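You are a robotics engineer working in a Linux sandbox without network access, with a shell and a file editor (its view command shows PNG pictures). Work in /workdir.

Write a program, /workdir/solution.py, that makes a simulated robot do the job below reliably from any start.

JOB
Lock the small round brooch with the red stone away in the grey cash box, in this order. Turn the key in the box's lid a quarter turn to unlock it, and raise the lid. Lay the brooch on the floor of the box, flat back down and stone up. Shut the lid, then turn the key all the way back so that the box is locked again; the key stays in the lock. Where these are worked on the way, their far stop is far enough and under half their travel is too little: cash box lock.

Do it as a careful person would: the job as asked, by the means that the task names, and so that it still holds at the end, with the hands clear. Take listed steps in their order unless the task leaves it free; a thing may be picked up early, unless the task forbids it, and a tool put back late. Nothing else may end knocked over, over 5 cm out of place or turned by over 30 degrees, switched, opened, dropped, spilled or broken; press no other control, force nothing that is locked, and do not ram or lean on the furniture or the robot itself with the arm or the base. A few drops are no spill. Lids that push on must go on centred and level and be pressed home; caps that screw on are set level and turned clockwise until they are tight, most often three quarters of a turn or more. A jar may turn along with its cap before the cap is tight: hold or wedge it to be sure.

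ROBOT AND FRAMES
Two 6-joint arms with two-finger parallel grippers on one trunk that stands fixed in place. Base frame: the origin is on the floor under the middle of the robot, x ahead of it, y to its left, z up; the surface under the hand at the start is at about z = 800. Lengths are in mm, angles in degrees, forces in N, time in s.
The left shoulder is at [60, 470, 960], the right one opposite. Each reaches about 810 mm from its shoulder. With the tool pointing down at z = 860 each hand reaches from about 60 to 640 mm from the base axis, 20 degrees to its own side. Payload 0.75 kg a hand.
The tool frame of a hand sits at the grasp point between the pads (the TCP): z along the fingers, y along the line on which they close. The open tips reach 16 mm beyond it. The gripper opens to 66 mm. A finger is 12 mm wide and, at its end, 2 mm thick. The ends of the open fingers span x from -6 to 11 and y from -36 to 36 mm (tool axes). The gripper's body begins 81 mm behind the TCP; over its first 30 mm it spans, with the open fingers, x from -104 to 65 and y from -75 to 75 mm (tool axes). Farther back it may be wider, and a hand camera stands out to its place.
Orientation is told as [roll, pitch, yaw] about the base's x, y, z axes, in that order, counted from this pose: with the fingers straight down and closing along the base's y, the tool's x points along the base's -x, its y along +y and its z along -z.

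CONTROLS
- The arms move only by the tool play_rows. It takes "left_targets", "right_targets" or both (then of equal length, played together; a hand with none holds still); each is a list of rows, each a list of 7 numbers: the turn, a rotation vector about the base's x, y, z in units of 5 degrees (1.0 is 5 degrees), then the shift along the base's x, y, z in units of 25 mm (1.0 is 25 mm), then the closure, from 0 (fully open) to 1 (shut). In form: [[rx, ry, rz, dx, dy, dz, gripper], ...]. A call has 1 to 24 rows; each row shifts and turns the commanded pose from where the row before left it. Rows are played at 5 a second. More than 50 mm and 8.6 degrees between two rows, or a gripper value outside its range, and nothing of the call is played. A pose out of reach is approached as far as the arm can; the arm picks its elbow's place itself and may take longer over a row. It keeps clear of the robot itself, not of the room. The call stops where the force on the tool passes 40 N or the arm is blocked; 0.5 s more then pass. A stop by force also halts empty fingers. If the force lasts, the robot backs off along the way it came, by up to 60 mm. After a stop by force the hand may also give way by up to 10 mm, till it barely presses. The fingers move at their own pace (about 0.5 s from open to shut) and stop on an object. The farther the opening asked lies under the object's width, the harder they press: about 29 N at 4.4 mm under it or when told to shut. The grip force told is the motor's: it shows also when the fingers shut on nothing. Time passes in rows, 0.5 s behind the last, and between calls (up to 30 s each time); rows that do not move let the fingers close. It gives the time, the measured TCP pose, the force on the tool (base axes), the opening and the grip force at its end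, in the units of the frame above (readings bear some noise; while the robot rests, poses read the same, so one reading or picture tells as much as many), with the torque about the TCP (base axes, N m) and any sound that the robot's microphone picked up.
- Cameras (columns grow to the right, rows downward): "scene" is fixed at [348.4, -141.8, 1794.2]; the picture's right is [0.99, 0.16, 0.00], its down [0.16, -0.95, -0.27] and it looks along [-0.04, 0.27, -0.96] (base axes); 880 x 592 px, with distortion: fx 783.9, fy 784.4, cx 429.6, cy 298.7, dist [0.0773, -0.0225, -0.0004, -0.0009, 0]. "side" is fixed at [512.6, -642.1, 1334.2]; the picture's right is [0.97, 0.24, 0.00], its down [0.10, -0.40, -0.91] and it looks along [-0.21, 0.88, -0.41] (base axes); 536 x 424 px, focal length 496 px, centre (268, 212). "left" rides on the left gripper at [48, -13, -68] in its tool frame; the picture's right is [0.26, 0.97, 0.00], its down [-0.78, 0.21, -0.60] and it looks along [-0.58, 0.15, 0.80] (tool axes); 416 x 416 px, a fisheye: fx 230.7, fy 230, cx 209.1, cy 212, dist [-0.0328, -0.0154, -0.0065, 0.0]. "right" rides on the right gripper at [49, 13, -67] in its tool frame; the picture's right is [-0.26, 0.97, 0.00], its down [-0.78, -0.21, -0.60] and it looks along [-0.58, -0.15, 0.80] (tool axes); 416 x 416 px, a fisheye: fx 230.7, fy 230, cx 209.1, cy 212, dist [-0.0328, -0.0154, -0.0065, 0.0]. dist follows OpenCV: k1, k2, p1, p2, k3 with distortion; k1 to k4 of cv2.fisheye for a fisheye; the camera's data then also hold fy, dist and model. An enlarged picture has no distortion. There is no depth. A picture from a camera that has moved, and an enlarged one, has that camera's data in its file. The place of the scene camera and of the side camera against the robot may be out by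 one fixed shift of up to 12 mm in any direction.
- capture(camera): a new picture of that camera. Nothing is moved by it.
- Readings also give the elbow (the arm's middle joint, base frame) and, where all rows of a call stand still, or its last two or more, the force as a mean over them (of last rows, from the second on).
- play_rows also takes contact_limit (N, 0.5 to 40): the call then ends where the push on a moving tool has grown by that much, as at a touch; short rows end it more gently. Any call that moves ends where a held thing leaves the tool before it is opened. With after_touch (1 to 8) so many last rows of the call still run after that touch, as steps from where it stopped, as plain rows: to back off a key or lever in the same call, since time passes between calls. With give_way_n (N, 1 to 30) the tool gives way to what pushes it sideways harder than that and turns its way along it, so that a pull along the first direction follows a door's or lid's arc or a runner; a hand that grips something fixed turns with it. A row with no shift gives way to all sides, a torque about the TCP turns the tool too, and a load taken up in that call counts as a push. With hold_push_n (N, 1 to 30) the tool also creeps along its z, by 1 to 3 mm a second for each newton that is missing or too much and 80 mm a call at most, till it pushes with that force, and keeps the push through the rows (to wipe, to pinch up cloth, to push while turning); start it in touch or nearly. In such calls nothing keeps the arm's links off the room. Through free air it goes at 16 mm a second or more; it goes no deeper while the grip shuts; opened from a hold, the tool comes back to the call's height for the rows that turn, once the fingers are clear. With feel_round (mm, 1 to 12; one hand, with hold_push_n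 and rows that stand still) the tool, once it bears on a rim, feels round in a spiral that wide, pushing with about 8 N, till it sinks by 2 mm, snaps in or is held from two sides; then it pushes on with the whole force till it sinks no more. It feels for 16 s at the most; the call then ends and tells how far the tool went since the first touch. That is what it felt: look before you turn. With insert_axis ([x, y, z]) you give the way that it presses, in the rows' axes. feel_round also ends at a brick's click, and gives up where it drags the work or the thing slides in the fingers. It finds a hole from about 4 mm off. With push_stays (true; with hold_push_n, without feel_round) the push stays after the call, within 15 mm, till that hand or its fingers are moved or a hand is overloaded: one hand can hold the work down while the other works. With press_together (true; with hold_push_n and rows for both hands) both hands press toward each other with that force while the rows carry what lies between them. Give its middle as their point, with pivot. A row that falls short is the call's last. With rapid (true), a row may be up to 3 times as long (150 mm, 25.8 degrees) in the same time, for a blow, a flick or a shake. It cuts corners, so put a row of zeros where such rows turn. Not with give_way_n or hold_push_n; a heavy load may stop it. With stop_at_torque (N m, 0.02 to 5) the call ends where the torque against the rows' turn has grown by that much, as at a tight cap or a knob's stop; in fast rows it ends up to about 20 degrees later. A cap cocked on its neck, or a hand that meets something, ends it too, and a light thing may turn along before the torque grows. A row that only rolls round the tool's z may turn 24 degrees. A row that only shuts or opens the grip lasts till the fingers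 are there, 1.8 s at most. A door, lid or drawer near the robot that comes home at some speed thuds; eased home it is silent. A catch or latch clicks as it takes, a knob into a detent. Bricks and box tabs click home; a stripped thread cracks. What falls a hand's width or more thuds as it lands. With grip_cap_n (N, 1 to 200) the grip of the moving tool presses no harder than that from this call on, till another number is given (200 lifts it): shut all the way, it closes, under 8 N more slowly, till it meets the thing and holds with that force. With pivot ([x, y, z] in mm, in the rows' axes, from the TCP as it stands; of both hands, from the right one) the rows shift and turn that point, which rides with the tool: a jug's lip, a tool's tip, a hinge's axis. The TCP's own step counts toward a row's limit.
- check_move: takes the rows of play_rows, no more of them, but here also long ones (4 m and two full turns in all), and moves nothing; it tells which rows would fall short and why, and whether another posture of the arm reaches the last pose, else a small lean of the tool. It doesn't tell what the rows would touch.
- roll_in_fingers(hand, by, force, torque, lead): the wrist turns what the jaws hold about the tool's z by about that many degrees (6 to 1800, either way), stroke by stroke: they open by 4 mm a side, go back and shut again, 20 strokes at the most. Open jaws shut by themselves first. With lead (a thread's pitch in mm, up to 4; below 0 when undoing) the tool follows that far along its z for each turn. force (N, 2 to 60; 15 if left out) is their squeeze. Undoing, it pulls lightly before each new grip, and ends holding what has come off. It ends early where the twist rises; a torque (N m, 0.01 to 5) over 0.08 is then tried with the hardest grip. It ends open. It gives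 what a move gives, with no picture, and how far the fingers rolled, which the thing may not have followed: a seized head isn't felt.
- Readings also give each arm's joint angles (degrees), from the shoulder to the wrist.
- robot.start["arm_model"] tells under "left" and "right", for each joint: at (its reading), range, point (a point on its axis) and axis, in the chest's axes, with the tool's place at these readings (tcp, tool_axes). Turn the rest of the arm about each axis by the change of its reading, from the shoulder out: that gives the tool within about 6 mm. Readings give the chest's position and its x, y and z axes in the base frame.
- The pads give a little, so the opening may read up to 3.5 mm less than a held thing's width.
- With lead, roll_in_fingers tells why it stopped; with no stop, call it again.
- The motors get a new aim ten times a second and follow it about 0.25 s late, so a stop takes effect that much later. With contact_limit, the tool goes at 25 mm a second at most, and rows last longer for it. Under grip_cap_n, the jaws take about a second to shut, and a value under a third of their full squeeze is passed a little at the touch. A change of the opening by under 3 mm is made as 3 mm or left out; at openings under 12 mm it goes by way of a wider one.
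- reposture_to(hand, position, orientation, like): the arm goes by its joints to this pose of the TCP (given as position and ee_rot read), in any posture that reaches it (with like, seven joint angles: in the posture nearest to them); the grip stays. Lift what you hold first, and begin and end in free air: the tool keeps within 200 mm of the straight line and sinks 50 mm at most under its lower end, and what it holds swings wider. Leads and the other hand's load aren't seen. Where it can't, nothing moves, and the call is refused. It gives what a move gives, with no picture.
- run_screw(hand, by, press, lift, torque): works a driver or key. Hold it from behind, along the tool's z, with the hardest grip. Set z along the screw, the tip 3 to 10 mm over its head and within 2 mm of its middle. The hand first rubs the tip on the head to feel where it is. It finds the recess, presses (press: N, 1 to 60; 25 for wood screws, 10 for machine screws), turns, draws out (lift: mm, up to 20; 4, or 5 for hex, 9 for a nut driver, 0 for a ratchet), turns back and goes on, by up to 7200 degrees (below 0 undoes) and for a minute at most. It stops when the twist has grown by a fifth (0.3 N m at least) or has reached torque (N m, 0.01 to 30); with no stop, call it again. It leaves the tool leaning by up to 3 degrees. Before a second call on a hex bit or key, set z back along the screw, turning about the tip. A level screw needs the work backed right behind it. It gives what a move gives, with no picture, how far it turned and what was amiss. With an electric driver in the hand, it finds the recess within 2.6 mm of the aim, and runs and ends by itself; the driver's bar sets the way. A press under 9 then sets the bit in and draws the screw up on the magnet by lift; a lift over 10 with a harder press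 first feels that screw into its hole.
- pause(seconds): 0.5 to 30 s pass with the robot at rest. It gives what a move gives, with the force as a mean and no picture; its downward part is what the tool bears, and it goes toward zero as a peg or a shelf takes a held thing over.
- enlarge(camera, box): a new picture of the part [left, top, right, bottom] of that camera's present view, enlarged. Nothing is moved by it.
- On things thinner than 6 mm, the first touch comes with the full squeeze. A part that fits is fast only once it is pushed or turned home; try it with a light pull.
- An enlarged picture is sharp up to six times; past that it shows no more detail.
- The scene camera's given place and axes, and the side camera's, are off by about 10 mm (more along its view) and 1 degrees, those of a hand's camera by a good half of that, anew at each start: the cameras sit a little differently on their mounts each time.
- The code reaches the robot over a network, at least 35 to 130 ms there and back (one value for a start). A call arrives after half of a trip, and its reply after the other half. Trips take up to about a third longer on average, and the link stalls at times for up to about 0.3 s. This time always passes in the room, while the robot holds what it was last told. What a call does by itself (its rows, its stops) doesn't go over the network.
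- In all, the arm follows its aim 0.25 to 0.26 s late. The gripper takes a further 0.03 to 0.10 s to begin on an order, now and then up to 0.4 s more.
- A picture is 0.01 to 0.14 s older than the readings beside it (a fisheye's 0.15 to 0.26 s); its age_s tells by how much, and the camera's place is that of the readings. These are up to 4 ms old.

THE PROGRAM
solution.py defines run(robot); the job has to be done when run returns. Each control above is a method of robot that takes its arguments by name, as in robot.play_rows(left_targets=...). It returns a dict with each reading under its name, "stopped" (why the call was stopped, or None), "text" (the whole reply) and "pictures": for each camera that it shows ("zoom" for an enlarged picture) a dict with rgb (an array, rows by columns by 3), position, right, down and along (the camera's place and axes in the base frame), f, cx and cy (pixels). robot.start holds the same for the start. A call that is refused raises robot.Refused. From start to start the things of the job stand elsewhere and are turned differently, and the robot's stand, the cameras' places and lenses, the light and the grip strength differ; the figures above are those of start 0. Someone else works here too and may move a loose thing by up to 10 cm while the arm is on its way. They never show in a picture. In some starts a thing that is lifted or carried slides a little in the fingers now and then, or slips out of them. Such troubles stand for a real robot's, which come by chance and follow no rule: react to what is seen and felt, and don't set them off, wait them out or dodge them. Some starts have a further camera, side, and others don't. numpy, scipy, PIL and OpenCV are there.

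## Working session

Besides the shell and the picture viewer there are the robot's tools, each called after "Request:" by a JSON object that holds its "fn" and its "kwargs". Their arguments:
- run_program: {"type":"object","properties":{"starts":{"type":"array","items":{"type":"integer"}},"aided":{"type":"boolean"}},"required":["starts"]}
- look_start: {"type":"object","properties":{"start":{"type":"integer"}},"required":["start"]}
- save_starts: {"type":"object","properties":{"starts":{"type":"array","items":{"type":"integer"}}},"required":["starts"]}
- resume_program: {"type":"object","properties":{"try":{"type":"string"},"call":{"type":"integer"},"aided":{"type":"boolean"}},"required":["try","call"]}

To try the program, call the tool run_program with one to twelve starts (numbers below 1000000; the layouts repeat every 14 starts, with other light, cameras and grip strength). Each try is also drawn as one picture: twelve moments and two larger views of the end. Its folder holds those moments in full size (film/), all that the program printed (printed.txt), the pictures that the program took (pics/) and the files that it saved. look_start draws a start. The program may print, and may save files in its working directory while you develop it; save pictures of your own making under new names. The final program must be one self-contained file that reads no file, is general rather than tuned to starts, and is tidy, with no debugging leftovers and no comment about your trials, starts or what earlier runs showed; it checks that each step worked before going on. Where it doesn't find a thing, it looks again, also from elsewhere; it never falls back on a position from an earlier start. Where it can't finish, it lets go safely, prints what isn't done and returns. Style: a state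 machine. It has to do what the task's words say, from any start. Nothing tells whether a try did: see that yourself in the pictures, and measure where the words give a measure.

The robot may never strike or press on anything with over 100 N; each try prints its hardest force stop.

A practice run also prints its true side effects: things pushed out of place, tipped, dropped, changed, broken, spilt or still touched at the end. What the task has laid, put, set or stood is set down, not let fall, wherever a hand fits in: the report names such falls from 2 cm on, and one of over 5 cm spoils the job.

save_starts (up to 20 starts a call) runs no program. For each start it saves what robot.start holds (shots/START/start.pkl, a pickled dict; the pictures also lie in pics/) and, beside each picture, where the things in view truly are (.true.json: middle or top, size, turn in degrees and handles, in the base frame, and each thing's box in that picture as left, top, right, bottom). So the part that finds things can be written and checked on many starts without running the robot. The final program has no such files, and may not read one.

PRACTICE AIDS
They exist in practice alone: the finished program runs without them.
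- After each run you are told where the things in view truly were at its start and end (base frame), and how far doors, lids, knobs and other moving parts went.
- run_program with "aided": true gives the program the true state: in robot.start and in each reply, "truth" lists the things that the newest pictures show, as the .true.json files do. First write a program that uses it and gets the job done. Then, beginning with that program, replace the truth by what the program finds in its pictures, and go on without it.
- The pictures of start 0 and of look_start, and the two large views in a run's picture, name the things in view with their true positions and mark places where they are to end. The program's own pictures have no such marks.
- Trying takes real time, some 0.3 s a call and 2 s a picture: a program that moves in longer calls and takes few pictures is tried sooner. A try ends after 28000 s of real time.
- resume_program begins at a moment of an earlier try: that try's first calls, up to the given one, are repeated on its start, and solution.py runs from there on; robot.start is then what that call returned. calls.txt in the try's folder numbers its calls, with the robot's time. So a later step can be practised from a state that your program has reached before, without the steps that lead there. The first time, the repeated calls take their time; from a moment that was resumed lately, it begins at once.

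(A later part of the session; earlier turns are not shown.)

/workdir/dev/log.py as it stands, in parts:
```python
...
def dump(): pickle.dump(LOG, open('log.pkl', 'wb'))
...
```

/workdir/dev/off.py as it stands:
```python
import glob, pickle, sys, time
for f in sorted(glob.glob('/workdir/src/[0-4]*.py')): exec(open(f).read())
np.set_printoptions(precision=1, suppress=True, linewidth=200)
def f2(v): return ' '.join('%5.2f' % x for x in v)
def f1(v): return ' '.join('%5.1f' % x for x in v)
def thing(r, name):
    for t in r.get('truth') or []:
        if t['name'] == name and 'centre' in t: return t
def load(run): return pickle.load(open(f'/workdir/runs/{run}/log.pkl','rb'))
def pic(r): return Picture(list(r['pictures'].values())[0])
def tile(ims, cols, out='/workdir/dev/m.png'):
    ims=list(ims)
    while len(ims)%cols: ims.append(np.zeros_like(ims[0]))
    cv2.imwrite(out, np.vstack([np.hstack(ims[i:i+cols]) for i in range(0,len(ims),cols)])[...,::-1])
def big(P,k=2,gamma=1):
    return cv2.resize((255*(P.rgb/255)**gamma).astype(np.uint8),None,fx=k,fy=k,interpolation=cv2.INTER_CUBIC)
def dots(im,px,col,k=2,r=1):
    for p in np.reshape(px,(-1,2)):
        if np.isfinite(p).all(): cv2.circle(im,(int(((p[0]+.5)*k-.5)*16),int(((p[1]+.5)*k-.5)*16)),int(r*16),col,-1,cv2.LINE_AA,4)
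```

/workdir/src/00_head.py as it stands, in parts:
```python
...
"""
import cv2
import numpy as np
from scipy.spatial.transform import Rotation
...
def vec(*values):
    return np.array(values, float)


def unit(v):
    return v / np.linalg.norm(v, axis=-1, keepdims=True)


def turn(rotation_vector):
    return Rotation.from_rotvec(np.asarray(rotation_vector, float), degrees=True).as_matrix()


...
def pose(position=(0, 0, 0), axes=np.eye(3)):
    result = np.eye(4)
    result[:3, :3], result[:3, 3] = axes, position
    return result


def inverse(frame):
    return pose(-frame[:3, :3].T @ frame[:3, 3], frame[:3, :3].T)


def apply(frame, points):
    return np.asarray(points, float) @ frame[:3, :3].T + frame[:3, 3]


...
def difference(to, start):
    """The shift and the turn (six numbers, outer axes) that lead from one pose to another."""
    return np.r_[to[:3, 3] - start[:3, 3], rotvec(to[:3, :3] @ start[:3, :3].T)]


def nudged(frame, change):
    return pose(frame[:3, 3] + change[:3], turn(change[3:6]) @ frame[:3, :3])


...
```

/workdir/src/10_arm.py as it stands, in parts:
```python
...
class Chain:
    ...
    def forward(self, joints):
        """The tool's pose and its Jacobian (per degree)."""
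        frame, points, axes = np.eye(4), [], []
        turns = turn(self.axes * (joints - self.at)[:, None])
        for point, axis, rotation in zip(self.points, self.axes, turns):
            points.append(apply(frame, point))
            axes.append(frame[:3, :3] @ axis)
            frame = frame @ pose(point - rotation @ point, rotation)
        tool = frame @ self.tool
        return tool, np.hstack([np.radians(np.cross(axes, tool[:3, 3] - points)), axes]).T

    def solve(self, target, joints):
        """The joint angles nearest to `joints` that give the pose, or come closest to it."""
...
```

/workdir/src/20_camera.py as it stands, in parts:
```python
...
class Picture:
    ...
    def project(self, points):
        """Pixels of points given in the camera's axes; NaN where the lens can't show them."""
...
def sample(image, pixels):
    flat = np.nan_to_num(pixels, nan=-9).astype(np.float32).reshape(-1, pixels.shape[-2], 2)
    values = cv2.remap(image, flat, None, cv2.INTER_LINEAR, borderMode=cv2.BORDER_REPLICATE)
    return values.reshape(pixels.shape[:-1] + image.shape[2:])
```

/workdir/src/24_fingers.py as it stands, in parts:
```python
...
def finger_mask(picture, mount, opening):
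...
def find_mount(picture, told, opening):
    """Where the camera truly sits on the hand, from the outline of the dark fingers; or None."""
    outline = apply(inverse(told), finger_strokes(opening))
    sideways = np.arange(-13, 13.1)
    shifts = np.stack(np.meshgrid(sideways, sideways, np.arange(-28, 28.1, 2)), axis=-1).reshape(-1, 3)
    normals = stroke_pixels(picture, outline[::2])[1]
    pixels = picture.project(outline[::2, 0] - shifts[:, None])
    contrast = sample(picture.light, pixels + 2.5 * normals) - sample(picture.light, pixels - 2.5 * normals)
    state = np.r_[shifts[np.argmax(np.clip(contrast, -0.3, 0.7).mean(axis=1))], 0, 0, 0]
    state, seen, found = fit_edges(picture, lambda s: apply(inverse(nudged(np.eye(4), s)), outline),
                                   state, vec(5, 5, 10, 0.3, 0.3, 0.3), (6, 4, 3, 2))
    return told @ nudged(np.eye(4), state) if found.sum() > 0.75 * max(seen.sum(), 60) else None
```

View /workdir/dev/m.png

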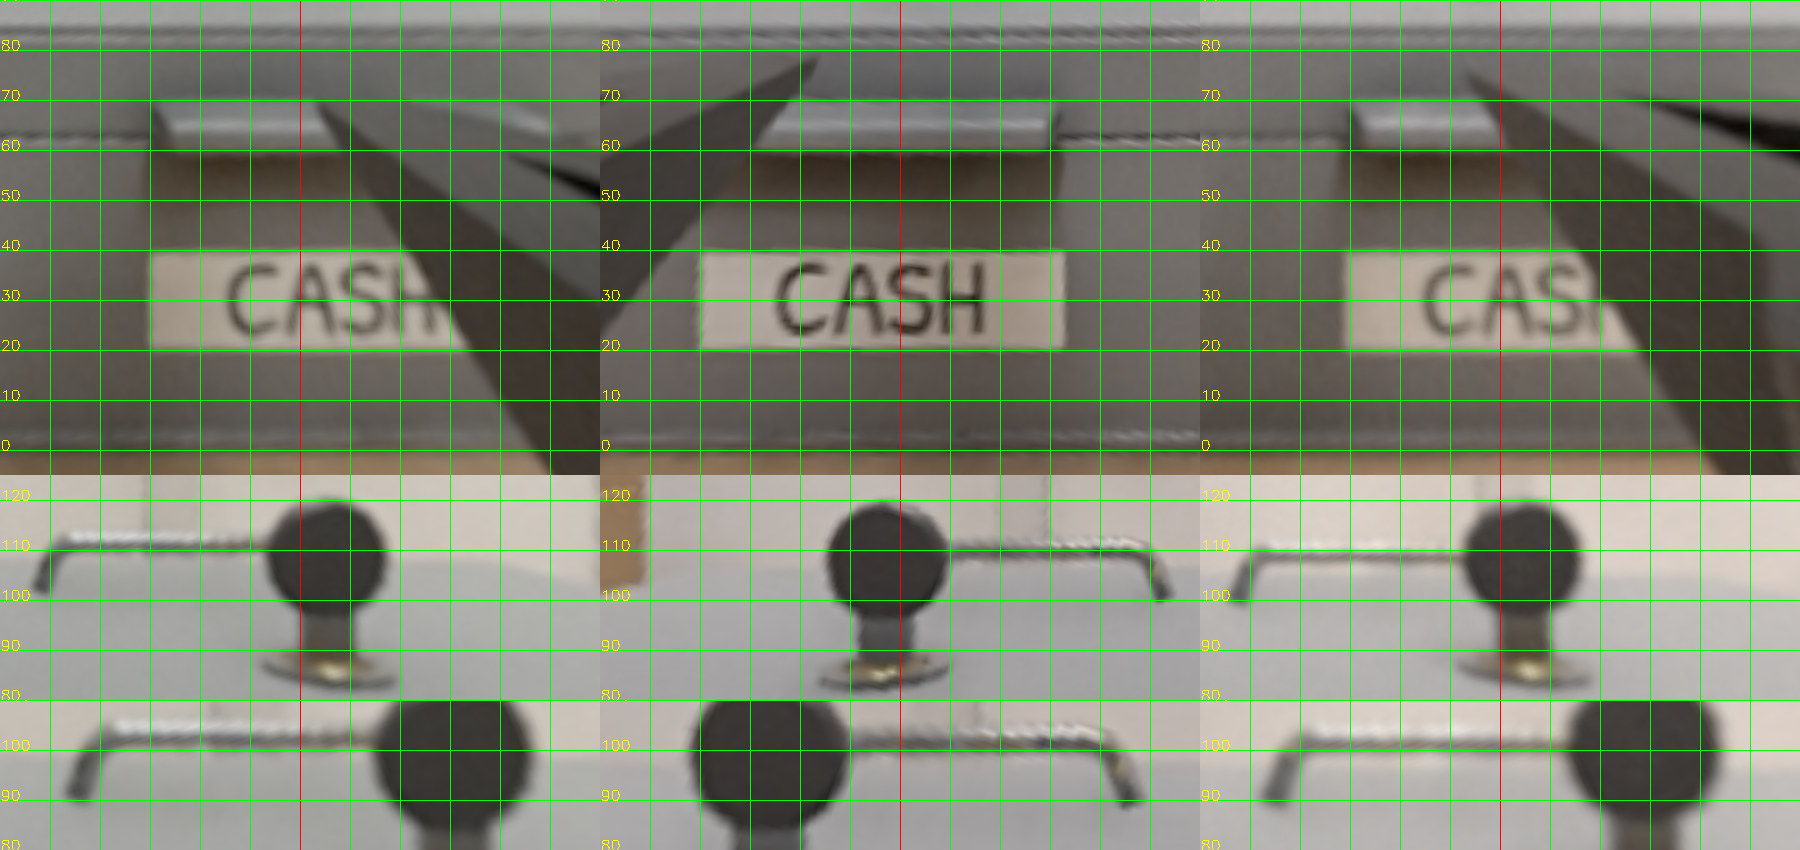

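```bash
cd /workdir && cat > src/22_edges.py <<'E'


def strokes(start, end, spacing):
    """Short pieces (n, 2, 3) along a straight edge: a point, and one a little further on."""
    start, end = np.asarray(start, float), np.asarray(end, float)
    count = max(2, round(np.linalg.norm(end - start) / spacing))
    points = start + np.outer((np.arange(count) + 0.5) / count, end - start)
    return np.stack([points, points + 0.3 * unit(end - start)], axis=1)


def ring_strokes(frame, radius, count):
    """The same along a circle about the z of `frame`."""
    angles = np.linspace(0, 2 * np.pi, count, endpoint=False)[:, None] + [0, 0.02]
    return apply(frame, radius * np.stack([np.cos(angles), np.sin(angles), 0 * angles], axis=-1))


def stroke_pixels(picture, pieces):
    """Where pieces of edge lie in the picture, and their normals there (to the left of their way)."""
    ends = picture.project(pieces)
    along = unit(ends[..., 1, :] - ends[..., 0, :] + 1e-9)
    return ends[..., 0, :], along[..., ::-1] * [1, -1]


def edge_strength(picture, pixels, normals, offsets, sided):
    """How sharply light and colour change across each piece, at these offsets from it.

    For a `sided` piece, only a change toward more light on the normal's side counts.
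    """
    spots = pixels[:, None] + offsets[:, None] * normals[:, None]
    along = normals[:, None, ::-1] * [1, -1]
    before, after = (sum(sample(picture.rgb, spots + side * normals[:, None] + slide * along)
                         for slide in (-1.5, 0, 1.5)) / 3 for side in (-1.2, 1.2))
    mean, change = (before + after) / 2, after - before
    level = mean.mean(axis=2) + 15
    light = change.mean(axis=2) / level
    colour = (change - light[..., None] * mean) @ vec(2, 0, -2) / level
    return np.where(sided[:, None], np.maximum(light, 0), np.hypot(light, colour))


def match_edges(picture, pixels, normals, reach, sided):
    """For each piece, the offset of the likeliest edge within `reach` pixels, and its strength."""
    offsets = np.arange(-reach - 1, reach + 1.01, 0.5)
    strength = edge_strength(picture, pixels, normals, offsets, sided)
    before, middle, after = strength[:, :-2], strength[:, 1:-1], strength[:, 2:]
    peaks = np.where((middle >= before) & (middle > after), middle, 0)
    best = np.argmax(np.minimum(peaks, 0.35) * np.exp(-(offsets[1:-1] / reach) ** 2), axis=1)
    at = np.arange(len(pixels)), best
    fine = 0.25 * (after[at] - before[at]) / (2 * middle[at] - before[at] - after[at] + 1e-6)
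    return offsets[1:-1][best] + np.clip(fine, -0.5, 0.5), peaks[at]


Fit = namedtuple("Fit", "state seen found certainty")


def fit_edges(picture, place, sided, state, spread, reaches, hidden=None):
    """Adjust `state` until the edge pieces `place(state)` lie on edges of the picture.

    `spread` is how far each number of the state is expected to lie from zero. The result tells
    which pieces are in view, which lie on an edge, and the picture's information matrix.
    """
    state = np.array(state, float)
    for reach in reaches:
        pixels, normals = stroke_pixels(picture, place(state))
        seen = picture.shows(pixels, 4) & np.isfinite(normals).all(axis=1)
        if hidden is not None:
            seen &= sample(hidden, pixels) == 0
        if seen.sum() < 4:
            return Fit(state, seen, np.zeros_like(seen), np.zeros((len(state),) * 2))
        pixels, normals = pixels[seen], normals[seen]
        offsets, strength = match_edges(picture, pixels, normals, reach, sided[seen])
        slopes = np.nan_to_num([((picture.project(place(state + 0.01 * step)[seen, 0]) - pixels) * normals).sum(axis=1)
                                for step in np.eye(len(state))]).T / 0.01
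        trust = np.clip((strength - 0.04) / 0.12, 0, 1)
        step = np.zeros(len(state))
        for tolerance in np.geomspace(reach, max(reach / 6, 0.7), 6):
            weights = trust / (1 + ((offsets - slopes @ step) / tolerance) ** 2) ** 2 / (1 + tolerance) ** 2
            certainty = slopes.T * weights @ slopes
            step = np.linalg.solve(certainty + np.diag(spread ** -2.0),
                                   slopes.T @ (weights * offsets) - state / spread ** 2)
        state += step
    found = seen.copy()
    found[seen] = (np.abs(offsets - slopes @ step) < 1.2) & (strength > 0.07)
    return Fit(state, seen, found, certainty)
E
python3 - <<'E'
import re
s=open('/workdir/src/00_head.py').read()
s=s.replace('import cv2\n','from collections import namedtuple\n\nimport cv2\n')
s=s.replace('''def turn(rotation_vector):
    return Rotation.from_rotvec(np.asarray(rotation_vector, float), degrees=True).as_matrix()
''','''def turn(rotation_vector):
    return cv2.Rodrigues(np.radians(np.asarray(rotation_vector, float)))[0]
''')
open('/workdir/src/00_head.py','w').write(s)
s=open('/workdir/src/10_arm.py').read()
s=s.replace('''        turns = turn(self.axes * (joints - self.at)[:, None])
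        for point, axis, rotation in zip(self.points, self.axes, turns):
''','''        for point, axis, angle in zip(self.points, self.axes, joints - self.at):
            rotation = turn(axis * angle)
''')
open('/workdir/src/10_arm.py','w').write(s)
s=open('/workdir/src/24_fingers.py').read()
s=s[:s.index('    state, seen, found = fit_edges')]+'''    fit = fit_edges(picture, lambda s: apply(inverse(nudged(np.eye(4), s)), outline), np.zeros(len(outline), bool),
                    state, vec(5, 5, 10, 0.3, 0.3, 0.3), (6, 4, 3, 2))
    return told @ nudged(np.eye(4), fit.state) if fit.found.sum() > 0.75 * max(fit.seen.sum(), 60) else None
'''
open('/workdir/src/24_fingers.py','w').write(s)
E
cat > src/26_box.py <<'E'


# ---------------------------------------------------------------- the cash box

BODY = vec(-85, -125, 0), vec(85, 125, 60)
LID = vec(-85, -125, 61), vec(85, 125, 85)
TAB = vec(-95, -35, 62), vec(-85, 35, 68)
LABEL = [vec(-85, 35, 20), vec(-85, -35, 20), vec(-85, -35, 40), vec(-85, 35, 40)]
HINGE = vec(87, 0, 61)
LOCK = vec(-55, 0, 86.5)
BARREL_RADIUS, COLLAR_RADIUS = 8.0, 12.0
BOW = vec(-55, 0, 105)      # middle of the key's round grip
BOW_RADIUS, BOW_THICKNESS = 12.0, 4.0
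BOX_FLOOR = 4.0
LID_OPEN = 100.0
UNLOCKED = 90.0             # the key turns clockwise from 0, where its bow lies along the hinge


def lid_frame(angle):
    """Takes places on the shut lid to where they are with the lid raised by `angle`."""
    rotation = turn([0, angle, 0])
    return pose(HINGE - rotation @ HINGE, rotation)


def bow_frame(angle):
    """The key's bow on the shut lid: x down, z through the disc."""
    return pose(BOW, turn([0, 0, -angle]) @ turn([0, 90, 0]))


def cuboid_strokes(low, high, spacing):
    corners = np.array([[(low, high)[i >> axis & 1][axis] for axis in range(3)] for i in range(8)])
    return np.concatenate([strokes(corners[i], corners[i | 1 << axis], spacing)
                           for i in range(8) for axis in range(3) if not i >> axis & 1])


BODY_EDGES = cuboid_strokes(*BODY, 6)
LID_EDGES = np.concatenate([cuboid_strokes(*LID, 5), cuboid_strokes(*TAB, 6),
                            ring_strokes(pose(LOCK), BARREL_RADIUS, 24), ring_strokes(pose(LOCK), COLLAR_RADIUS, 12)])
LABEL_EDGES = np.concatenate([strokes(LABEL[i - 1], LABEL[i], 4 if i % 2 else 1.5) for i in range(4)])


def behind(points, eye, low, high):
    """Which points a cuboid hides from the eye."""
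    way = points - eye + 1e-9
    near, far = np.sort([(low + 0.3 - eye) / way, (high - 0.3 - eye) / way], axis=0)
    return np.maximum(near.max(axis=-1), 0) < np.minimum(far.min(axis=-1), 1)


def hidden_by_box(points, eye, lid):
    to_lid = inverse(lid_frame(lid))
    on_lid = apply(to_lid, points), apply(to_lid, eye)
    return behind(points, eye, *BODY) | behind(*on_lid, *LID) | behind(*on_lid, *TAB)


def bow_outline(eye):
    """The outline of the dark bow, in its own frame, as seen from `eye` in that frame."""
    ring = ring_strokes(np.eye(4), BOW_RADIUS, 48)
    ring = ring[ring[:, 0, 0] < 0.8 * BOW_RADIUS]
    rim_shows = ((eye - ring[:, 0]) * ring[:, 0]).sum(axis=1) > 0
    ring[..., 2] = np.where(rim_shows == (eye[2] > 0), -0.5, 0.5)[:, None] * BOW_THICKNESS
    return ring[:, ::-1] if eye[2] > 0 else ring


class BoxOutline:
    """The edges of the box that show from one place."""

    def __init__(self, eye, lid, key):
        def showing(pieces, frame=np.eye(4)):
            return pieces[~hidden_by_box(apply(frame, pieces[:, 0]), eye, lid)]

        on_key = lid_frame(lid) @ bow_frame(key)
        self.body, self.label = showing(BODY_EDGES), showing(LABEL_EDGES)
        self.lid = showing(LID_EDGES if lid > 2 else LID_EDGES[LID_EDGES[:, 0, 2] > LID[0][2]], lid_frame(lid))
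        if lid <= 2:
            self.body = self.body[self.body[:, 0, 2] < BODY[1][2]]
        self.bow = showing(bow_outline(apply(inverse(on_key), eye)), on_key)
        self.part = np.repeat(["body", "label", "lid", "bow"], [len(p) for p in (self.body, self.label, self.lid, self.bow)])
        self.sided = np.isin(self.part, ["label", "bow"])

    def pieces(self, lid, key):
        raised = lid_frame(lid)
        return np.concatenate([self.body, self.label, apply(raised, self.lid), apply(raised @ bow_frame(key), self.bow)])


class Sighting:
    """The box fitted to a picture: the pose of what carries the camera, in the box frame, and the lid's and key's angles."""

    def __init__(self, picture, mount, expected, spread, start, reach, hidden):
        carrier, lid, key = expected
        state = start
        for reaches in ((reach, reach * 0.7, reach * 0.45), (5, 3, 2)):
            outline = BoxOutline((nudged(carrier, state) @ mount)[:3, 3], lid + state[6], key + state[7])

            def place(s):
                return apply(inverse(nudged(carrier, s) @ mount), outline.pieces(lid + s[6], key + s[7]))

            fit = fit_edges(picture, place, outline.sided, state, spread, reaches, hidden)
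            state = fit.state
        self.pose, self.lid, self.key = nudged(carrier, state), lid + state[6], key + state[7]
        self.fit, self.outline = fit, outline
        self.share = fit.found.sum() / max(fit.seen.sum(), 1)
        self.merit = fit.found.sum() * self.share - 0.5 * np.sum((state / spread) ** 2)

    def shows(self, part, share=0.6, count=10):
        mine = self.outline.part == part
        return self.fit.found[mine].sum() >= max(share * self.fit.seen[mine].sum(), count)


def sight_box(picture, mount, expected, spread, hidden=None, tries=12):
    """The best of several fits, begun at scattered states round the expected one."""
    starts = np.random.default_rng(0).normal(size=(tries, 8)) * spread
    starts[:2] = 0
    return max((Sighting(picture, mount, expected, spread, start, 18 if i else 7, hidden) for i, start in enumerate(starts)),
               key=lambda sighting: sighting.merit)
E
cat >> dev/off.py <<'E'
def show(P,S,M,mask=None,k=1.25,gamma=.8):
    im=big(P,k,gamma)
    if mask is not None:
        c,_=cv2.findContours(cv2.resize(mask,im.shape[1::-1]).astype(np.uint8),1,2); cv2.drawContours(im,c,-1,(0,0,255))
    px=P.project(apply(inverse(S.pose@M),S.outline.pieces(S.lid,S.key)[:,0]))
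    dots(im,px[S.fit.found],(0,255,0),k,.8); dots(im,px[S.fit.seen&~S.fit.found],(255,0,0),k,.8)
    return im
E
cat > dev/t4.py <<'E'
exec(open('dev/off.py').read())
ims=[]; D=[]
for run in ['010_start10','010_start1','011_start2','011_start4','011_start6','011_start11']:
    L=load(run); side=L[-2][1]['side']
    for t,r in L:
        if r.get('side')==side and t in('cal',) and r['opening']>30:
            P=pic(r); M=find_mount(P,inverse(r['read'])@P.frame,r['opening'])
    print(run); d=np.zeros(6); sp=vec(8,8,8,3,3,3,.01,3)
    for t,r in L[7:-1]:
        P=pic(r); B=pose(r['box']); T=nudged(inverse(B)@r['read'],d); mask=finger_mask(P,M,r['opening'])
        t0=time.time(); S=sight_box(P,M,(T,0,0),sp,mask); sp=vec(5,5,5,1.2,1.2,1.2,.01,3)
        true=B@S.pose; d=difference(true,r['read'])
        sd=np.sqrt(np.diag(np.linalg.inv(S.fit.certainty+np.diag(sp**-2))))
        print('  %-7s'%t,S.fit.found.sum(),'%.2f'%S.share,f1(d),'key %4.1f'%S.key,S.shows('bow'),' sd',f1(sd),'%.1fs'%(time.time()-t0))
        D.append((run,t,S,M,r,true))
        if t in sys.argv[1:]: ims.append(show(P,S,M,mask))
pickle.dump(D,open('dev/D.pkl','wb'))
tile(ims[:12],4)
E
python3 dev/t4.py tab
```

```text
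010_start10
  hi      287 0.91  -0.1  -2.4   5.9  -0.7   0.8   0.9 key  0.4 False  sd   0.6   1.0   0.6   0.3   0.3   0.1   0.0   2.4 0.4s
  key90   177 0.84  -0.5  -3.1   5.7  -0.6   0.3   0.9 key -0.4 False  sd   0.4   0.6   0.4   0.3   0.3   0.1   0.0   2.4 0.3s
  key45   224 0.86  -2.2  -3.0   4.5  -0.3   0.5   1.0 key  0.1 False  sd   0.3   0.5   0.4   0.2   0.2   0.1   0.0   2.4 0.3s
  key0    266 0.88  -3.1  -0.2   2.8  -0.7   0.4   0.8 key  0.1 False  sd   0.3   0.4   0.3   0.2   0.2   0.1   0.0   2.6 0.4s
  mid     190 0.88  -2.0   1.9   2.6  -0.7   0.1   0.9 key -2.3 True  sd   0.3   0.4   0.4   0.2   0.2   0.2   0.0   1.4 0.3s
  brooch  103 0.90  -5.0   0.3   1.3  -1.5   0.2   1.1 key  0.0 False  sd   1.8   2.5   1.3   0.3   0.4   0.7   0.0   3.0 0.3s
  tab     242 0.71  -4.1   5.7   2.5  -1.4   1.0   0.3 key -0.2 False  sd   0.6   0.7   0.6   0.2   0.2   0.3   0.0   3.0 0.4s
  tab     243 0.72  -7.1   6.8   3.0  -0.9   0.7  -0.0 key -0.1 False  sd   0.5   0.7   0.3   0.1   0.2   0.5   0.0   3.0 0.4s
  a45     144 0.92  -1.3   3.0   2.2  -1.1  -0.1   0.4 key -0.3 False  sd   1.0   0.8   0.7   0.2   0.4   0.2   0.0   2.9 0.3s
  a70     147 0.90   0.7   4.8   1.6  -1.3   0.4   0.6 key  2.2 True  sd   1.3   1.5   0.8   0.3   0.4   0.3   0.0   2.3 0.3s
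  a100    42 1.00  -0.8   5.1   0.4  -1.1   0.5   0.9 key  0.0 False  sd   2.4   4.9   3.8   0.8   1.0   0.5   0.0   3.0 0.2s
010_start1
  hi      237 0.87  -0.6  -1.9   3.6  -1.3  -0.6  -0.0 key  0.3 False  sd   0.4   0.7   0.7   0.2   0.2   0.2   0.0   2.4 0.4s
  key90   220 0.89  -1.6  -1.0   2.7  -1.1  -0.8   0.0 key  1.8 True  sd   0.2   0.5   0.4   0.2   0.2   0.2   0.0   1.8 0.3s
  key45   296 0.89  -3.4   0.2   2.2  -0.8  -0.4   0.1 key  0.5 False  sd   0.2   0.4   0.3   0.2   0.1   0.1   0.0   2.5 0.4s
  key0    310 0.89  -4.9   3.7   2.6  -0.5  -0.5   0.3 key -0.0 True  sd   0.3   0.3   0.3   0.2   0.2   0.1   0.0   2.6 0.4s
  mid     209 0.93  -3.3  -1.1   0.8  -1.4  -0.5   0.0 key  1.5 True  sd   0.3   0.3   0.3   0.2   0.2   0.2   0.0   1.3 0.3s
  brooch  136 0.76  -7.1   3.6  -0.5  -0.2  -1.2   0.6 key  0.0 True  sd   0.8   0.8   0.9   0.3   0.3   0.4   0.0   3.0 0.3s
  tab     257 0.69  -7.2   4.9   4.9   0.5  -0.1   0.4 key  0.1 False  sd   0.5   0.6   0.5   0.2   0.2   0.3   0.0   3.0 0.4s
  tab     265 0.74  -9.6   4.6   6.0   0.1   0.1   0.3 key  0.2 False  sd   0.5   0.6   0.3   0.1   0.2   0.4   0.0   3.0 0.4s
  a45     178 0.94  -1.2   0.9   5.1  -0.8  -1.1   0.1 key  0.6 False  sd   0.7   0.6   0.6   0.2   0.3   0.2   0.0   2.3 0.3s
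  a70     179 0.94  -1.6  -0.2  -1.2  -1.2  -0.0   0.4 key -1.7 True  sd   1.0   0.8   0.6   0.2   0.3   0.2   0.0   2.0 0.3s
  a100    54 1.00  -4.9  -0.5  -3.2  -1.4   0.4   0.6 key  0.0 False  sd   2.2   4.9   3.6   0.8   0.8   0.4   0.0   3.0 0.2s
011_start2
  hi      329 0.87   0.8  -1.5   5.9  -1.3   1.6   2.4 key  0.0 False  sd   0.5   1.0   0.6   0.4   0.2   0.1   0.0   2.5 0.4s
  key90   175 0.83   0.4  -1.9   4.5  -1.3   1.2   2.3 key  0.1 False  sd   0.4   0.6   0.5   0.3   0.3   0.2   0.0   2.4 0.3s
  key45   212 0.82  -1.7  -1.4   4.2  -1.0   1.6   2.4 key  0.2 False  sd   0.3   0.5   0.4   0.2   0.2   0.2   0.0   2.4 0.3s
  key0    255 0.83  -2.2   0.7   3.0  -0.9   1.6   2.3 key -0.3 False  sd   0.3   0.5   0.3   0.2   0.2   0.1   0.0   2.6 0.4s
  mid     188 0.87  -1.5   3.2   3.0  -0.6   1.2   2.4 key -2.0 True  sd   0.3   0.4   0.4   0.2   0.2   0.2   0.0   1.5 0.3s
  brooch  110 0.80  -4.3   2.1   2.3  -1.5   1.3   2.8 key  0.0 False  sd   1.1   1.3   0.9   0.3   0.4   0.5   0.0   3.0 0.3s
  tab     232 0.66  -3.8   4.1   5.2  -1.7   1.7   2.5 key  0.1 False  sd   0.6   1.0   0.4   0.2   0.2   0.4   0.0   3.0 0.4s
  tab     249 0.73  -6.1   5.1   3.3  -2.1   0.6   1.9 key -0.0 False  sd   0.5   0.8   0.3   0.1   0.2   0.5   0.0   3.0 0.4s
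  a45     186 0.84   0.4   4.3   2.9  -1.5   0.7   2.4 key  0.0 False  sd   0.7   0.7   0.6   0.2   0.3   0.2   0.0   3.0 0.3s
  a70     161 0.90   0.7   5.9   2.0  -1.7   1.6   1.9 key  2.3 True  sd   1.2   1.2   0.8   0.3   0.4   0.3   0.0   2.2 0.3s
  a100    42 1.00  -0.6   5.9   1.6  -1.5   1.8   1.4 key  0.0 False  sd   2.5   4.9   3.8   0.8   1.0   0.5   0.0   3.0 0.2s
011_start4
  hi      201 0.81   1.7  -6.7  -0.3  -2.6   0.9   1.3 key  0.6 False  sd   0.4   0.7   0.6   0.2   0.2   0.2   0.0   2.4 0.3s
  key90   154 0.91   1.5  -5.9  -1.2  -2.7   0.7   1.3 key  2.0 True  sd   0.2   0.5   0.5   0.2   0.2   0.3   0.0   1.4 0.3s
  key45   226 0.83  -0.5  -5.0  -1.8  -2.3   0.8   1.2 key  0.5 False  sd   0.2   0.4   0.4   0.2   0.2   0.1   0.0   2.4 0.3s
  key0    245 0.83  -1.8  -2.3  -1.4  -2.1   0.5   1.1 key -0.1 False  sd   0.2   0.4   0.3   0.2   0.2   0.1   0.0   2.5 0.4s
  mid     191 0.94  -2.5  -4.1  -2.1  -2.2   0.9   1.6 key  1.9 True  sd   0.3   0.4   0.3   0.2   0.2   0.2   0.0   1.2 0.3s
  brooch  124 0.83  -6.2  -6.2   2.0  -2.0   0.7   1.9 key -0.1 False  sd   1.3   0.9   0.7   0.3   0.3   0.4   0.0   3.0 0.3s
  tab     252 0.79   2.2  -1.4  12.2  -1.3  -1.1   0.9 key  0.0 False  sd   0.5   0.6   0.5   0.2   0.2   0.3   0.0   2.9 0.4s
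  tab     235 0.73   1.2  -0.1  10.7  -1.3  -1.2   0.1 key  0.1 False  sd   0.5   0.5   0.2   0.1   0.2   0.3   0.0   2.9 0.4s
  a45     122 0.97   3.6  -6.0   1.4  -2.7  -0.2   0.2 key  0.0 False  sd   1.2   0.8   0.8   0.2   0.5   0.3   0.0   3.0 0.2s
  a70     166 0.93  -0.4   0.9  -4.9  -1.4   1.4   2.6 key -1.8 True  sd   1.1   1.2   0.6   0.2   0.4   0.3   0.0   2.2 0.3s
  a100    45 1.00  -1.9   1.5  -3.4  -1.0   1.3   2.8 key  0.0 False  sd   2.3   4.9   3.8   0.8   0.9   0.5   0.0   3.0 0.2s
011_start6
  hi      246 0.90   3.0   5.0   0.9  -0.5   3.1   1.9 key -0.2 False  sd   0.5   0.8   0.6   0.3   0.3   0.1   0.0   2.4 0.4s
  key90   177 0.90   3.1   5.3   1.1  -0.5   3.2   2.1 key -0.1 True  sd   0.3   0.6   0.4   0.2   0.2   0.2   0.0   1.5 0.3s
  key45   214 0.82   2.0   6.1   0.7  -0.7   3.6   2.0 key  0.2 False  sd   0.3   0.4   0.4   0.2   0.2   0.1   0.0   2.2 0.3s
  key0    266 0.88   0.9   8.1   0.0  -1.0   3.7   1.7 key  0.1 True  sd   0.2   0.4   0.3   0.2   0.2   0.1   0.0   2.4 0.4s
  mid     199 0.95   1.2   7.5   1.0  -1.6   3.4   1.2 key -1.8 True  sd   0.4   0.4   0.4   0.2   0.2   0.2   0.0   1.4 0.3s
  brooch  141 0.69  -3.8  15.8   1.3  -1.0   3.4   1.9 key  0.0 False  sd   0.9   1.2   0.6   0.4   0.2   0.8   0.0   3.0 0.3s
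  tab     232 0.73   7.2  20.2   8.1   0.0   0.9   4.9 key  0.3 False  sd   0.5   0.8   0.4   0.2   0.2   0.3   0.0   2.9 0.4s
  tab     248 0.73   7.1  20.8   6.6  -0.4   0.3   4.6 key  0.1 False  sd   0.5   0.7   0.2   0.1   0.1   0.4   0.0   3.0 0.4s
  a45     125 0.99   4.3  16.7  -4.4  -0.7   2.1   3.1 key  0.0 False  sd   1.2   0.6   0.9   0.2   0.5   0.2   0.0   3.0 0.3s
  a70     158 0.93   6.1   9.4   0.9  -2.9   3.2   0.4 key  1.8 True  sd   1.2   1.4   0.7   0.2   0.4   0.2   0.0   2.1 0.3s
  a100    31 0.94   7.5   8.2   4.3  -3.9   3.1   1.0 key  0.0 False  sd   3.0   4.9   3.9   0.8   1.0   0.7   0.0   3.0 0.2s
011_start11
  hi      203 0.84   1.9  -6.1  -1.7  -4.0  -1.0   3.3 key  0.4 False  sd   0.4   0.7   0.6   0.2   0.2   0.2   0.0   2.4 0.4s
  key90   149 0.90   1.9  -6.3  -1.5  -3.8  -1.3   3.3 key  1.9 True  sd   0.2   0.5   0.5   0.2   0.2   0.3   0.0   1.4 0.3s
  key45   217 0.83  -0.7  -4.9  -1.2  -3.9  -1.3   3.2 key  0.2 False  sd   0.2   0.4   0.4   0.2   0.2   0.1   0.0   2.2 0.3s
  key0    228 0.84  -1.5  -2.1  -0.9  -4.1  -1.4   3.0 key -0.3 True  sd   0.3   0.4   0.3   0.2   0.2   0.1   0.0   2.4 0.4s
  mid     160 0.94  -2.2  -3.8  -2.9  -3.8  -1.2   3.6 key  1.9 True  sd   0.4   0.4   0.3   0.2   0.2   0.2   0.0   1.6 0.3s
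  brooch  196 0.73  -4.6  -5.6   2.9  -3.9  -2.4   3.8 key  0.1 False  sd   1.3   2.0   1.0   0.3   0.3   0.7   0.0   3.0 0.4s
  tab     220 0.72  -0.3   3.7  15.8  -3.4  -2.8   2.8 key  0.0 False  sd   0.5   0.7   0.5   0.2   0.2   0.3   0.0   2.9 0.4s
  tab     235 0.76  -1.4   4.7  15.7  -3.2  -2.6   2.2 key  0.1 False  sd   0.5   0.5   0.3   0.1   0.2   0.4   0.0   2.9 0.4s
  a45     112 0.97   3.9  -4.3   3.9  -4.5  -1.4   2.1 key  0.0 False  sd   1.3   0.9   0.9   0.3   0.5   0.3   0.0   3.0 0.2s
  a70     149 0.93  -0.7   1.9  -6.7  -3.9  -0.1   3.9 key -1.8 True  sd   1.5   1.4   0.7   0.3   0.6   0.3   0.0   2.2 0.3s
  a100    49 1.00  -3.7   2.4  -5.8  -3.6  -0.1   4.1 key  0.0 False  sd   2.3   4.9   3.8   0.8   1.0   0.5   0.0   3.0 0.2s
```

View /workdir/dev/m.png

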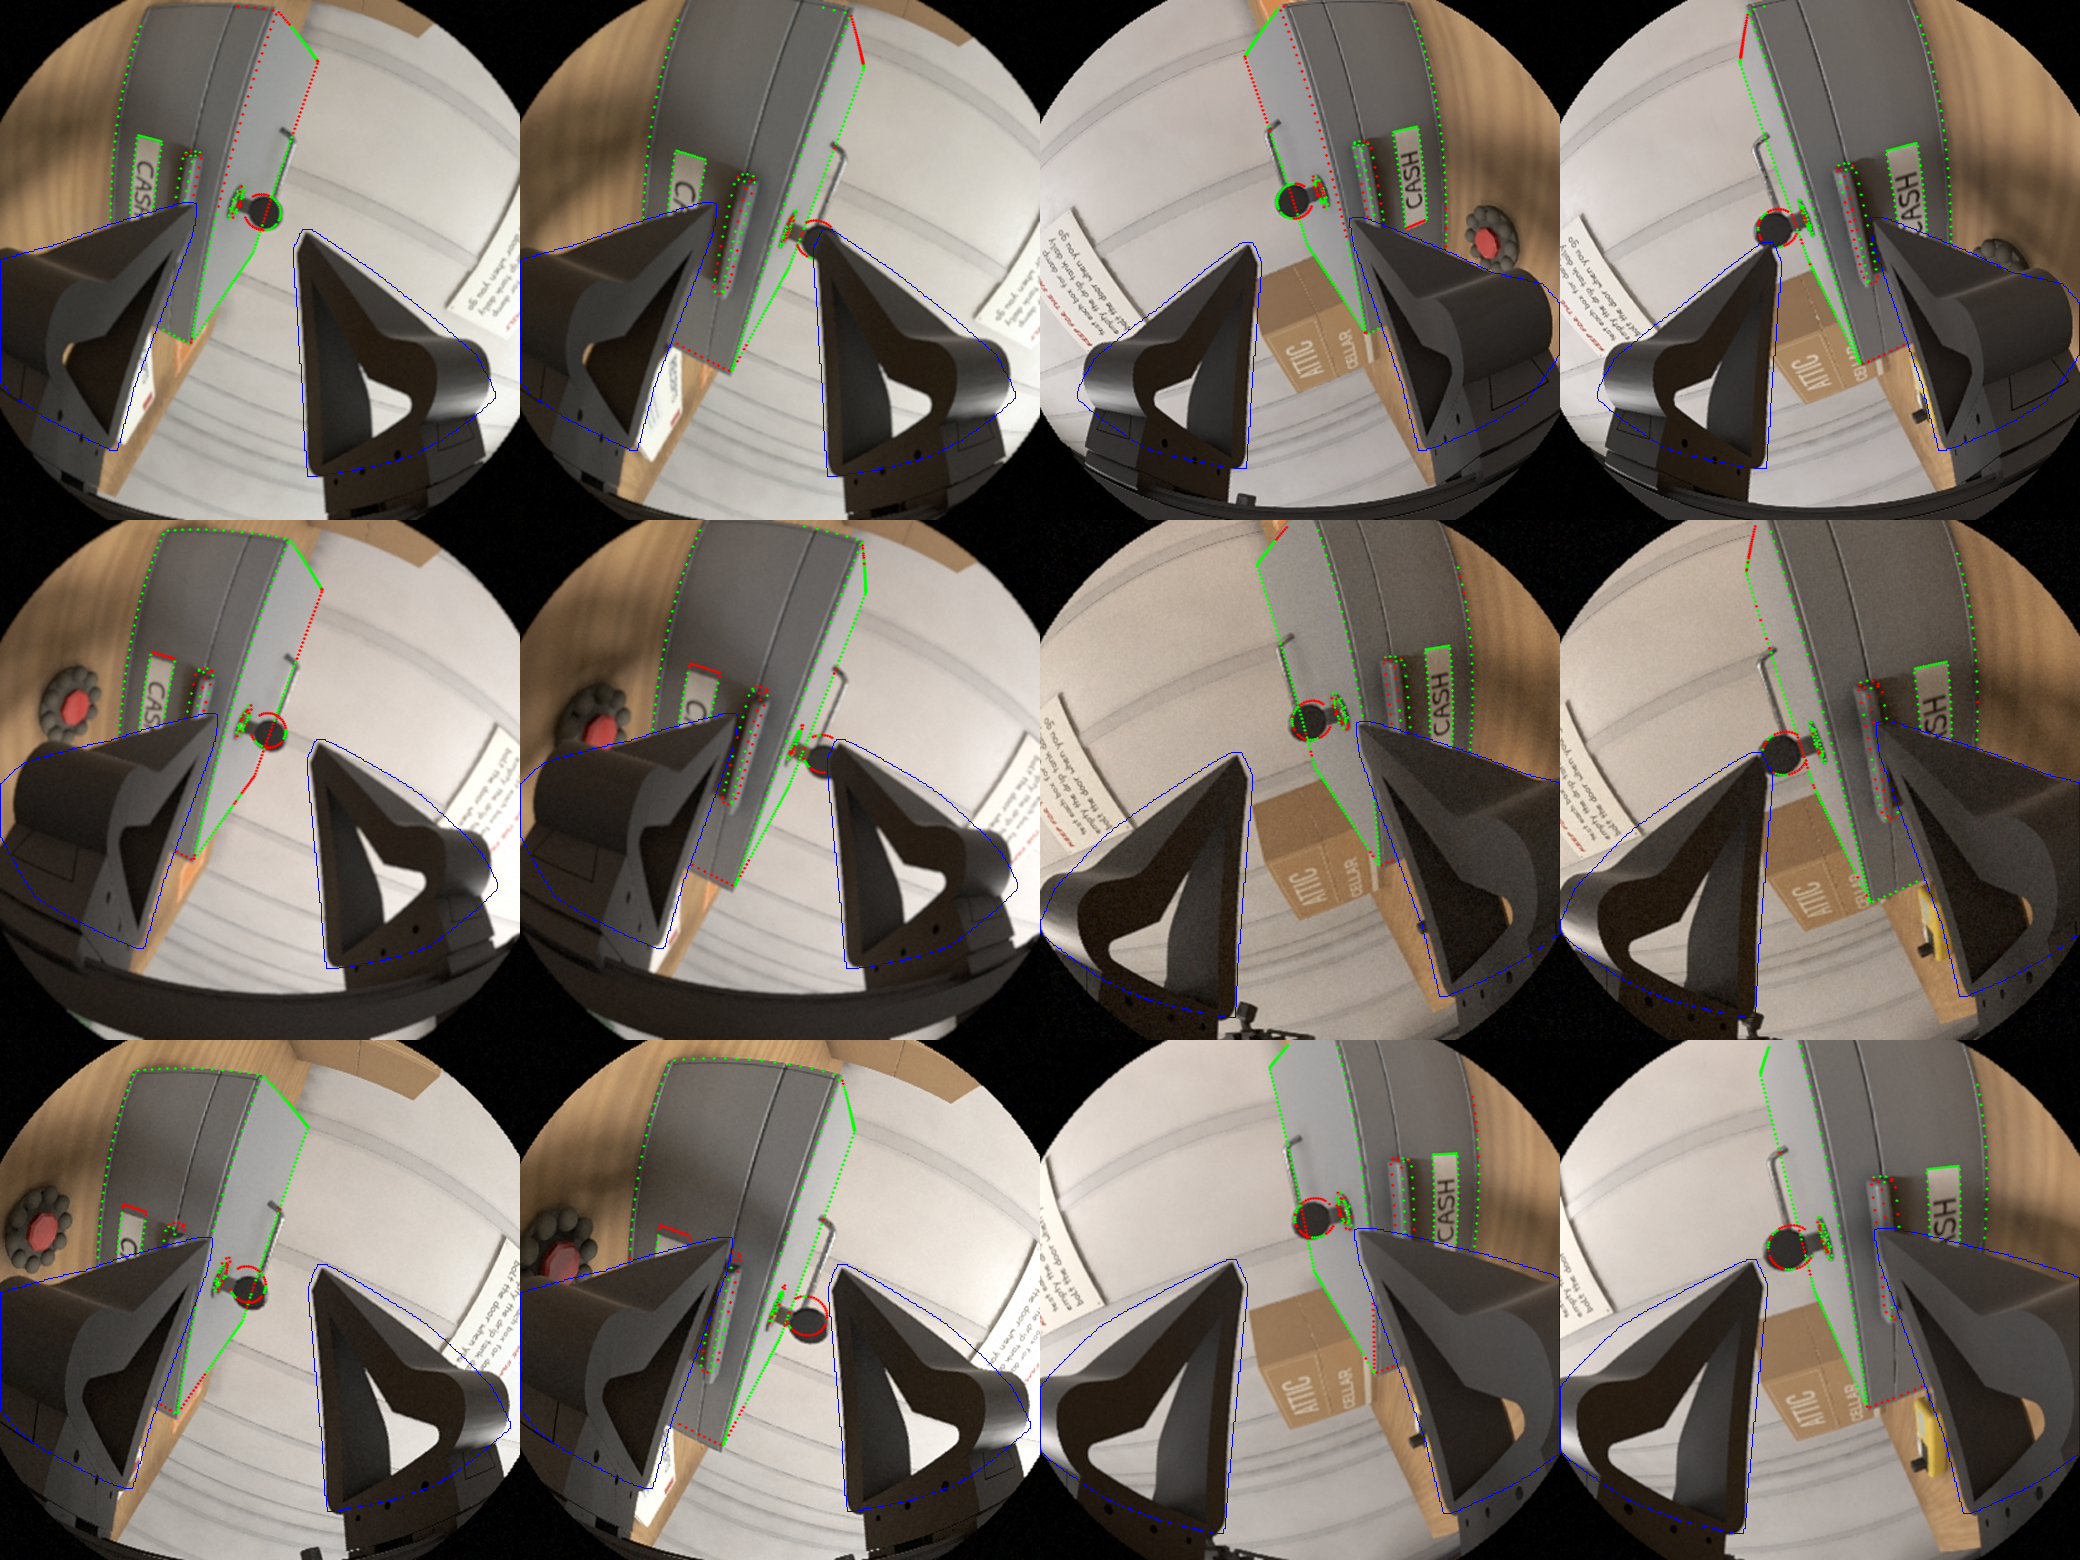

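```bash
cd /workdir && cat > dev/t7.py <<'E'
exec(open('dev/off.py').read())
D=[d for d in pickle.load(open('dev/D.pkl','rb')) if d[1]!='a100']
names='labw labz0 labz1 bowz bowr bowt lockx lidtop lidx0 lidx1 lidy bodyx bodyy tabx taby tabz0 tabz1 barr barz colr colz'.split()
p0=vec(36,20,40,105,12,4,-55,85,-85,85,125,85,125,-95,32,62,68,8,86.5,12,86.5)
ps=vec(2,1,1,2,1,1,.01,1,1,1,1,.01,.01,2,3,2,2,1,1,1,1)
def model(p,eye):
    g=dict(zip(names,p))
    def cub(lo,hi,ref,sp):
        e=cuboid_strokes(*ref,sp); return (e-ref[0])/(ref[1]-ref[0])*(hi-lo)+lo
    def sc(e,ref,lo,hi): return (e-ref[0])/(ref[1]-ref[0]+1e-9)*(hi-lo)+lo
    bow=bow_outline(apply(inverse(bow_frame(0)),eye))*[g['bowr']/12,g['bowr']/12,g['bowt']/4]
    parts=[sc(BE,BODY,vec(-g['bodyx'],-g['bodyy'],0),vec(g['bodyx'],g['bodyy'],60)),
      sc(LE,LID,vec(g['lidx0'],-g['lidy'],61),vec(g['lidx1'],g['lidy'],g['lidtop'])),
      sc(TE,TAB,vec(g['tabx'],-g['taby'],g['tabz0']),vec(g['lidx0'],g['taby'],g['tabz1'])),
      RG*g['barr']+[g['lockx'],0,g['barz']],RG*g['colr']+[g['lockx'],0,g['colz']],
      sc(LABEL_EDGES,(LABEL[1],LABEL[3]),vec(-85.3,-g['labw'],g['labz0']),vec(-85.3,g['labw'],g['labz1'])),
      apply(pose([g['lockx'],0,g['bowz']],bow_frame(0)[:3,:3]),bow)]
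    return np.concatenate(parts),np.repeat(np.arange(7),[len(q) for q in parts])
BE=cuboid_strokes(*BODY,6); BE=BE[BE[:,0,2]<60]; LE=cuboid_strokes(*LID,5); LE=LE[LE[:,0,2]>61]; TE=cuboid_strokes(*TAB,2.5); RG=ring_strokes(np.eye(4),1,24)
Ps=[pic(d[4]) for d in D]; masks=[finger_mask(P,d[3],d[4]['opening']) for P,d in zip(Ps,D)]; Ts=[d[2].pose for d in D]
nom=vec(35,20,40,105,12,4,-55,85,-85,85,125,85,125,-95,35,62,68,8,86.5,12,86.5)
p=p0.copy()
for it in range(6):
    H=np.diag(ps**-2); b=H@(p0-p); tot=np.zeros((7,2))
    for i,(d,P,mask) in enumerate(zip(D,Ps,masks)):
        M=d[3]; eye=(Ts[i]@M)[:3,3]; pcs,part=model(nom,eye); vis=~hidden_by_box(pcs[:,0],eye,0)
        place=lambda s: apply(inverse(nudged(Ts[i],s)@M),model(p+s[6:],eye)[0][vis])
        f=fit_edges(P,place,part[vis]>=5,np.zeros(6+len(p)),np.r_[9,9,9,3,3,3,ps*(.7 if it<3 else .1)],(9,5,3) if it<4 else (3,2),mask)
        C=f.certainty; A=C[6:,6:]-C[6:,:6]@np.linalg.solve(C[:6,:6]+1e-3*np.eye(6),C[:6,6:])
        H+=A; b+=A@f.state[6:]; Ts[i]=nudged(Ts[i],f.state)
        for k in range(7): tot[k]+=f.found[part[vis]==k].sum(),f.seen[part[vis]==k].sum()
    p+=np.linalg.solve(H,b)
    print(' '.join('%s %.1f'%x for x in zip(names,p))); print(f2(tot[:,0]/tot[:,1]))
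ims=[]
for d,P,T in zip(D,Ps,Ts):
    if d[0] in('010_start1','011_start4') and d[1] in ('tab','key0','key90'):
        C=T@d[3]; k=5; im=big(P,k,.6); pcs=model(p,C[:3,3])[0][~hidden_by_box(model(nom,C[:3,3])[0][:,0],C[:3,3],0)]; dots(im,P.project(apply(inverse(C),pcs[:,0])),(0,255,0),k,1)
        c=(P.project(apply(inverse(C),[-70,0,85]))*k).astype(int); ims.append(cv2.getRectSubPix(im,(520,560),(int(c[0]),int(c[1]))))
tile(ims,4)
E
time python3 dev/t7.py
```

```text
labw 35.5 labz0 20.0 labz1 39.6 bowz 105.2 bowr 11.5 bowt 3.5 lockx -55.0 lidtop 83.9 lidx0 -85.2 lidx1 85.3 lidy 125.3 bodyx 85.0 bodyy 125.0 tabx -95.1 taby 33.9 tabz0 63.5 tabz1 68.1 barr 7.8 barz 85.9 colr 12.0 colz 85.9
 0.92  0.93  0.81  0.83  0.74  0.94  0.68
labw 35.2 labz0 20.0 labz1 39.3 bowz 105.6 bowr 11.1 bowt 3.3 lockx -55.0 lidtop 83.2 lidx0 -85.2 lidx1 85.6 lidy 125.6 bodyx 85.0 bodyy 125.0 tabx -95.1 taby 34.6 tabz0 63.5 tabz1 67.9 barr 7.7 barz 85.5 colr 12.0 colz 85.6
 0.94  0.95  0.90  0.83  0.71  0.94  0.92
labw 35.2 labz0 20.0 labz1 39.2 bowz 105.6 bowr 11.0 bowt 3.1 lockx -55.0 lidtop 82.9 lidx0 -85.2 lidx1 85.7 lidy 125.7 bodyx 85.0 bodyy 125.0 tabx -95.1 taby 34.7 tabz0 63.3 tabz1 67.8 barr 7.7 barz 85.2 colr 12.0 colz 85.4
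 0.94  0.95  0.91  0.83  0.73  0.96  0.96
labw 35.2 labz0 20.1 labz1 39.3 bowz 105.8 bowr 11.0 bowt 3.1 lockx -55.0 lidtop 83.1 lidx0 -85.3 lidx1 85.7 lidy 125.7 bodyx 85.0 bodyy 125.0 tabx -95.1 taby 34.7 tabz0 63.5 tabz1 67.9 barr 7.7 barz 85.5 colr 12.1 colz 85.7
 0.94  0.96  0.87  0.84  0.72  0.96  0.96
labw 35.2 labz0 20.2 labz1 39.5 bowz 106.0 bowr 11.0 bowt 3.1 lockx -55.0 lidtop 83.3 lidx0 -85.3 lidx1 85.7 lidy 125.7 bodyx 85.0 bodyy 125.0 tabx -95.1 taby 34.8 tabz0 63.6 tabz1 68.1 barr 7.7 barz 85.6 colr 12.1 colz 85.8
 0.93  0.96  0.87  0.84  0.73  0.95  0.96
labw 35.2 labz0 20.3 labz1 39.6 bowz 106.1 bowr 11.0 bowt 3.1 lockx -55.0 lidtop 83.4 lidx0 -85.3 lidx1 85.6 lidy 125.7 bodyx 85.0 bodyy 125.0 tabx -95.1 taby 34.8 tabz0 63.8 tabz1 68.1 barr 7.7 barz 85.8 colr 12.1 colz 86.0
 0.92  0.96  0.87  0.84  0.74  0.95  0.96
real	0m11.470s
user	0m11.107s
sys	0m0.271s
```

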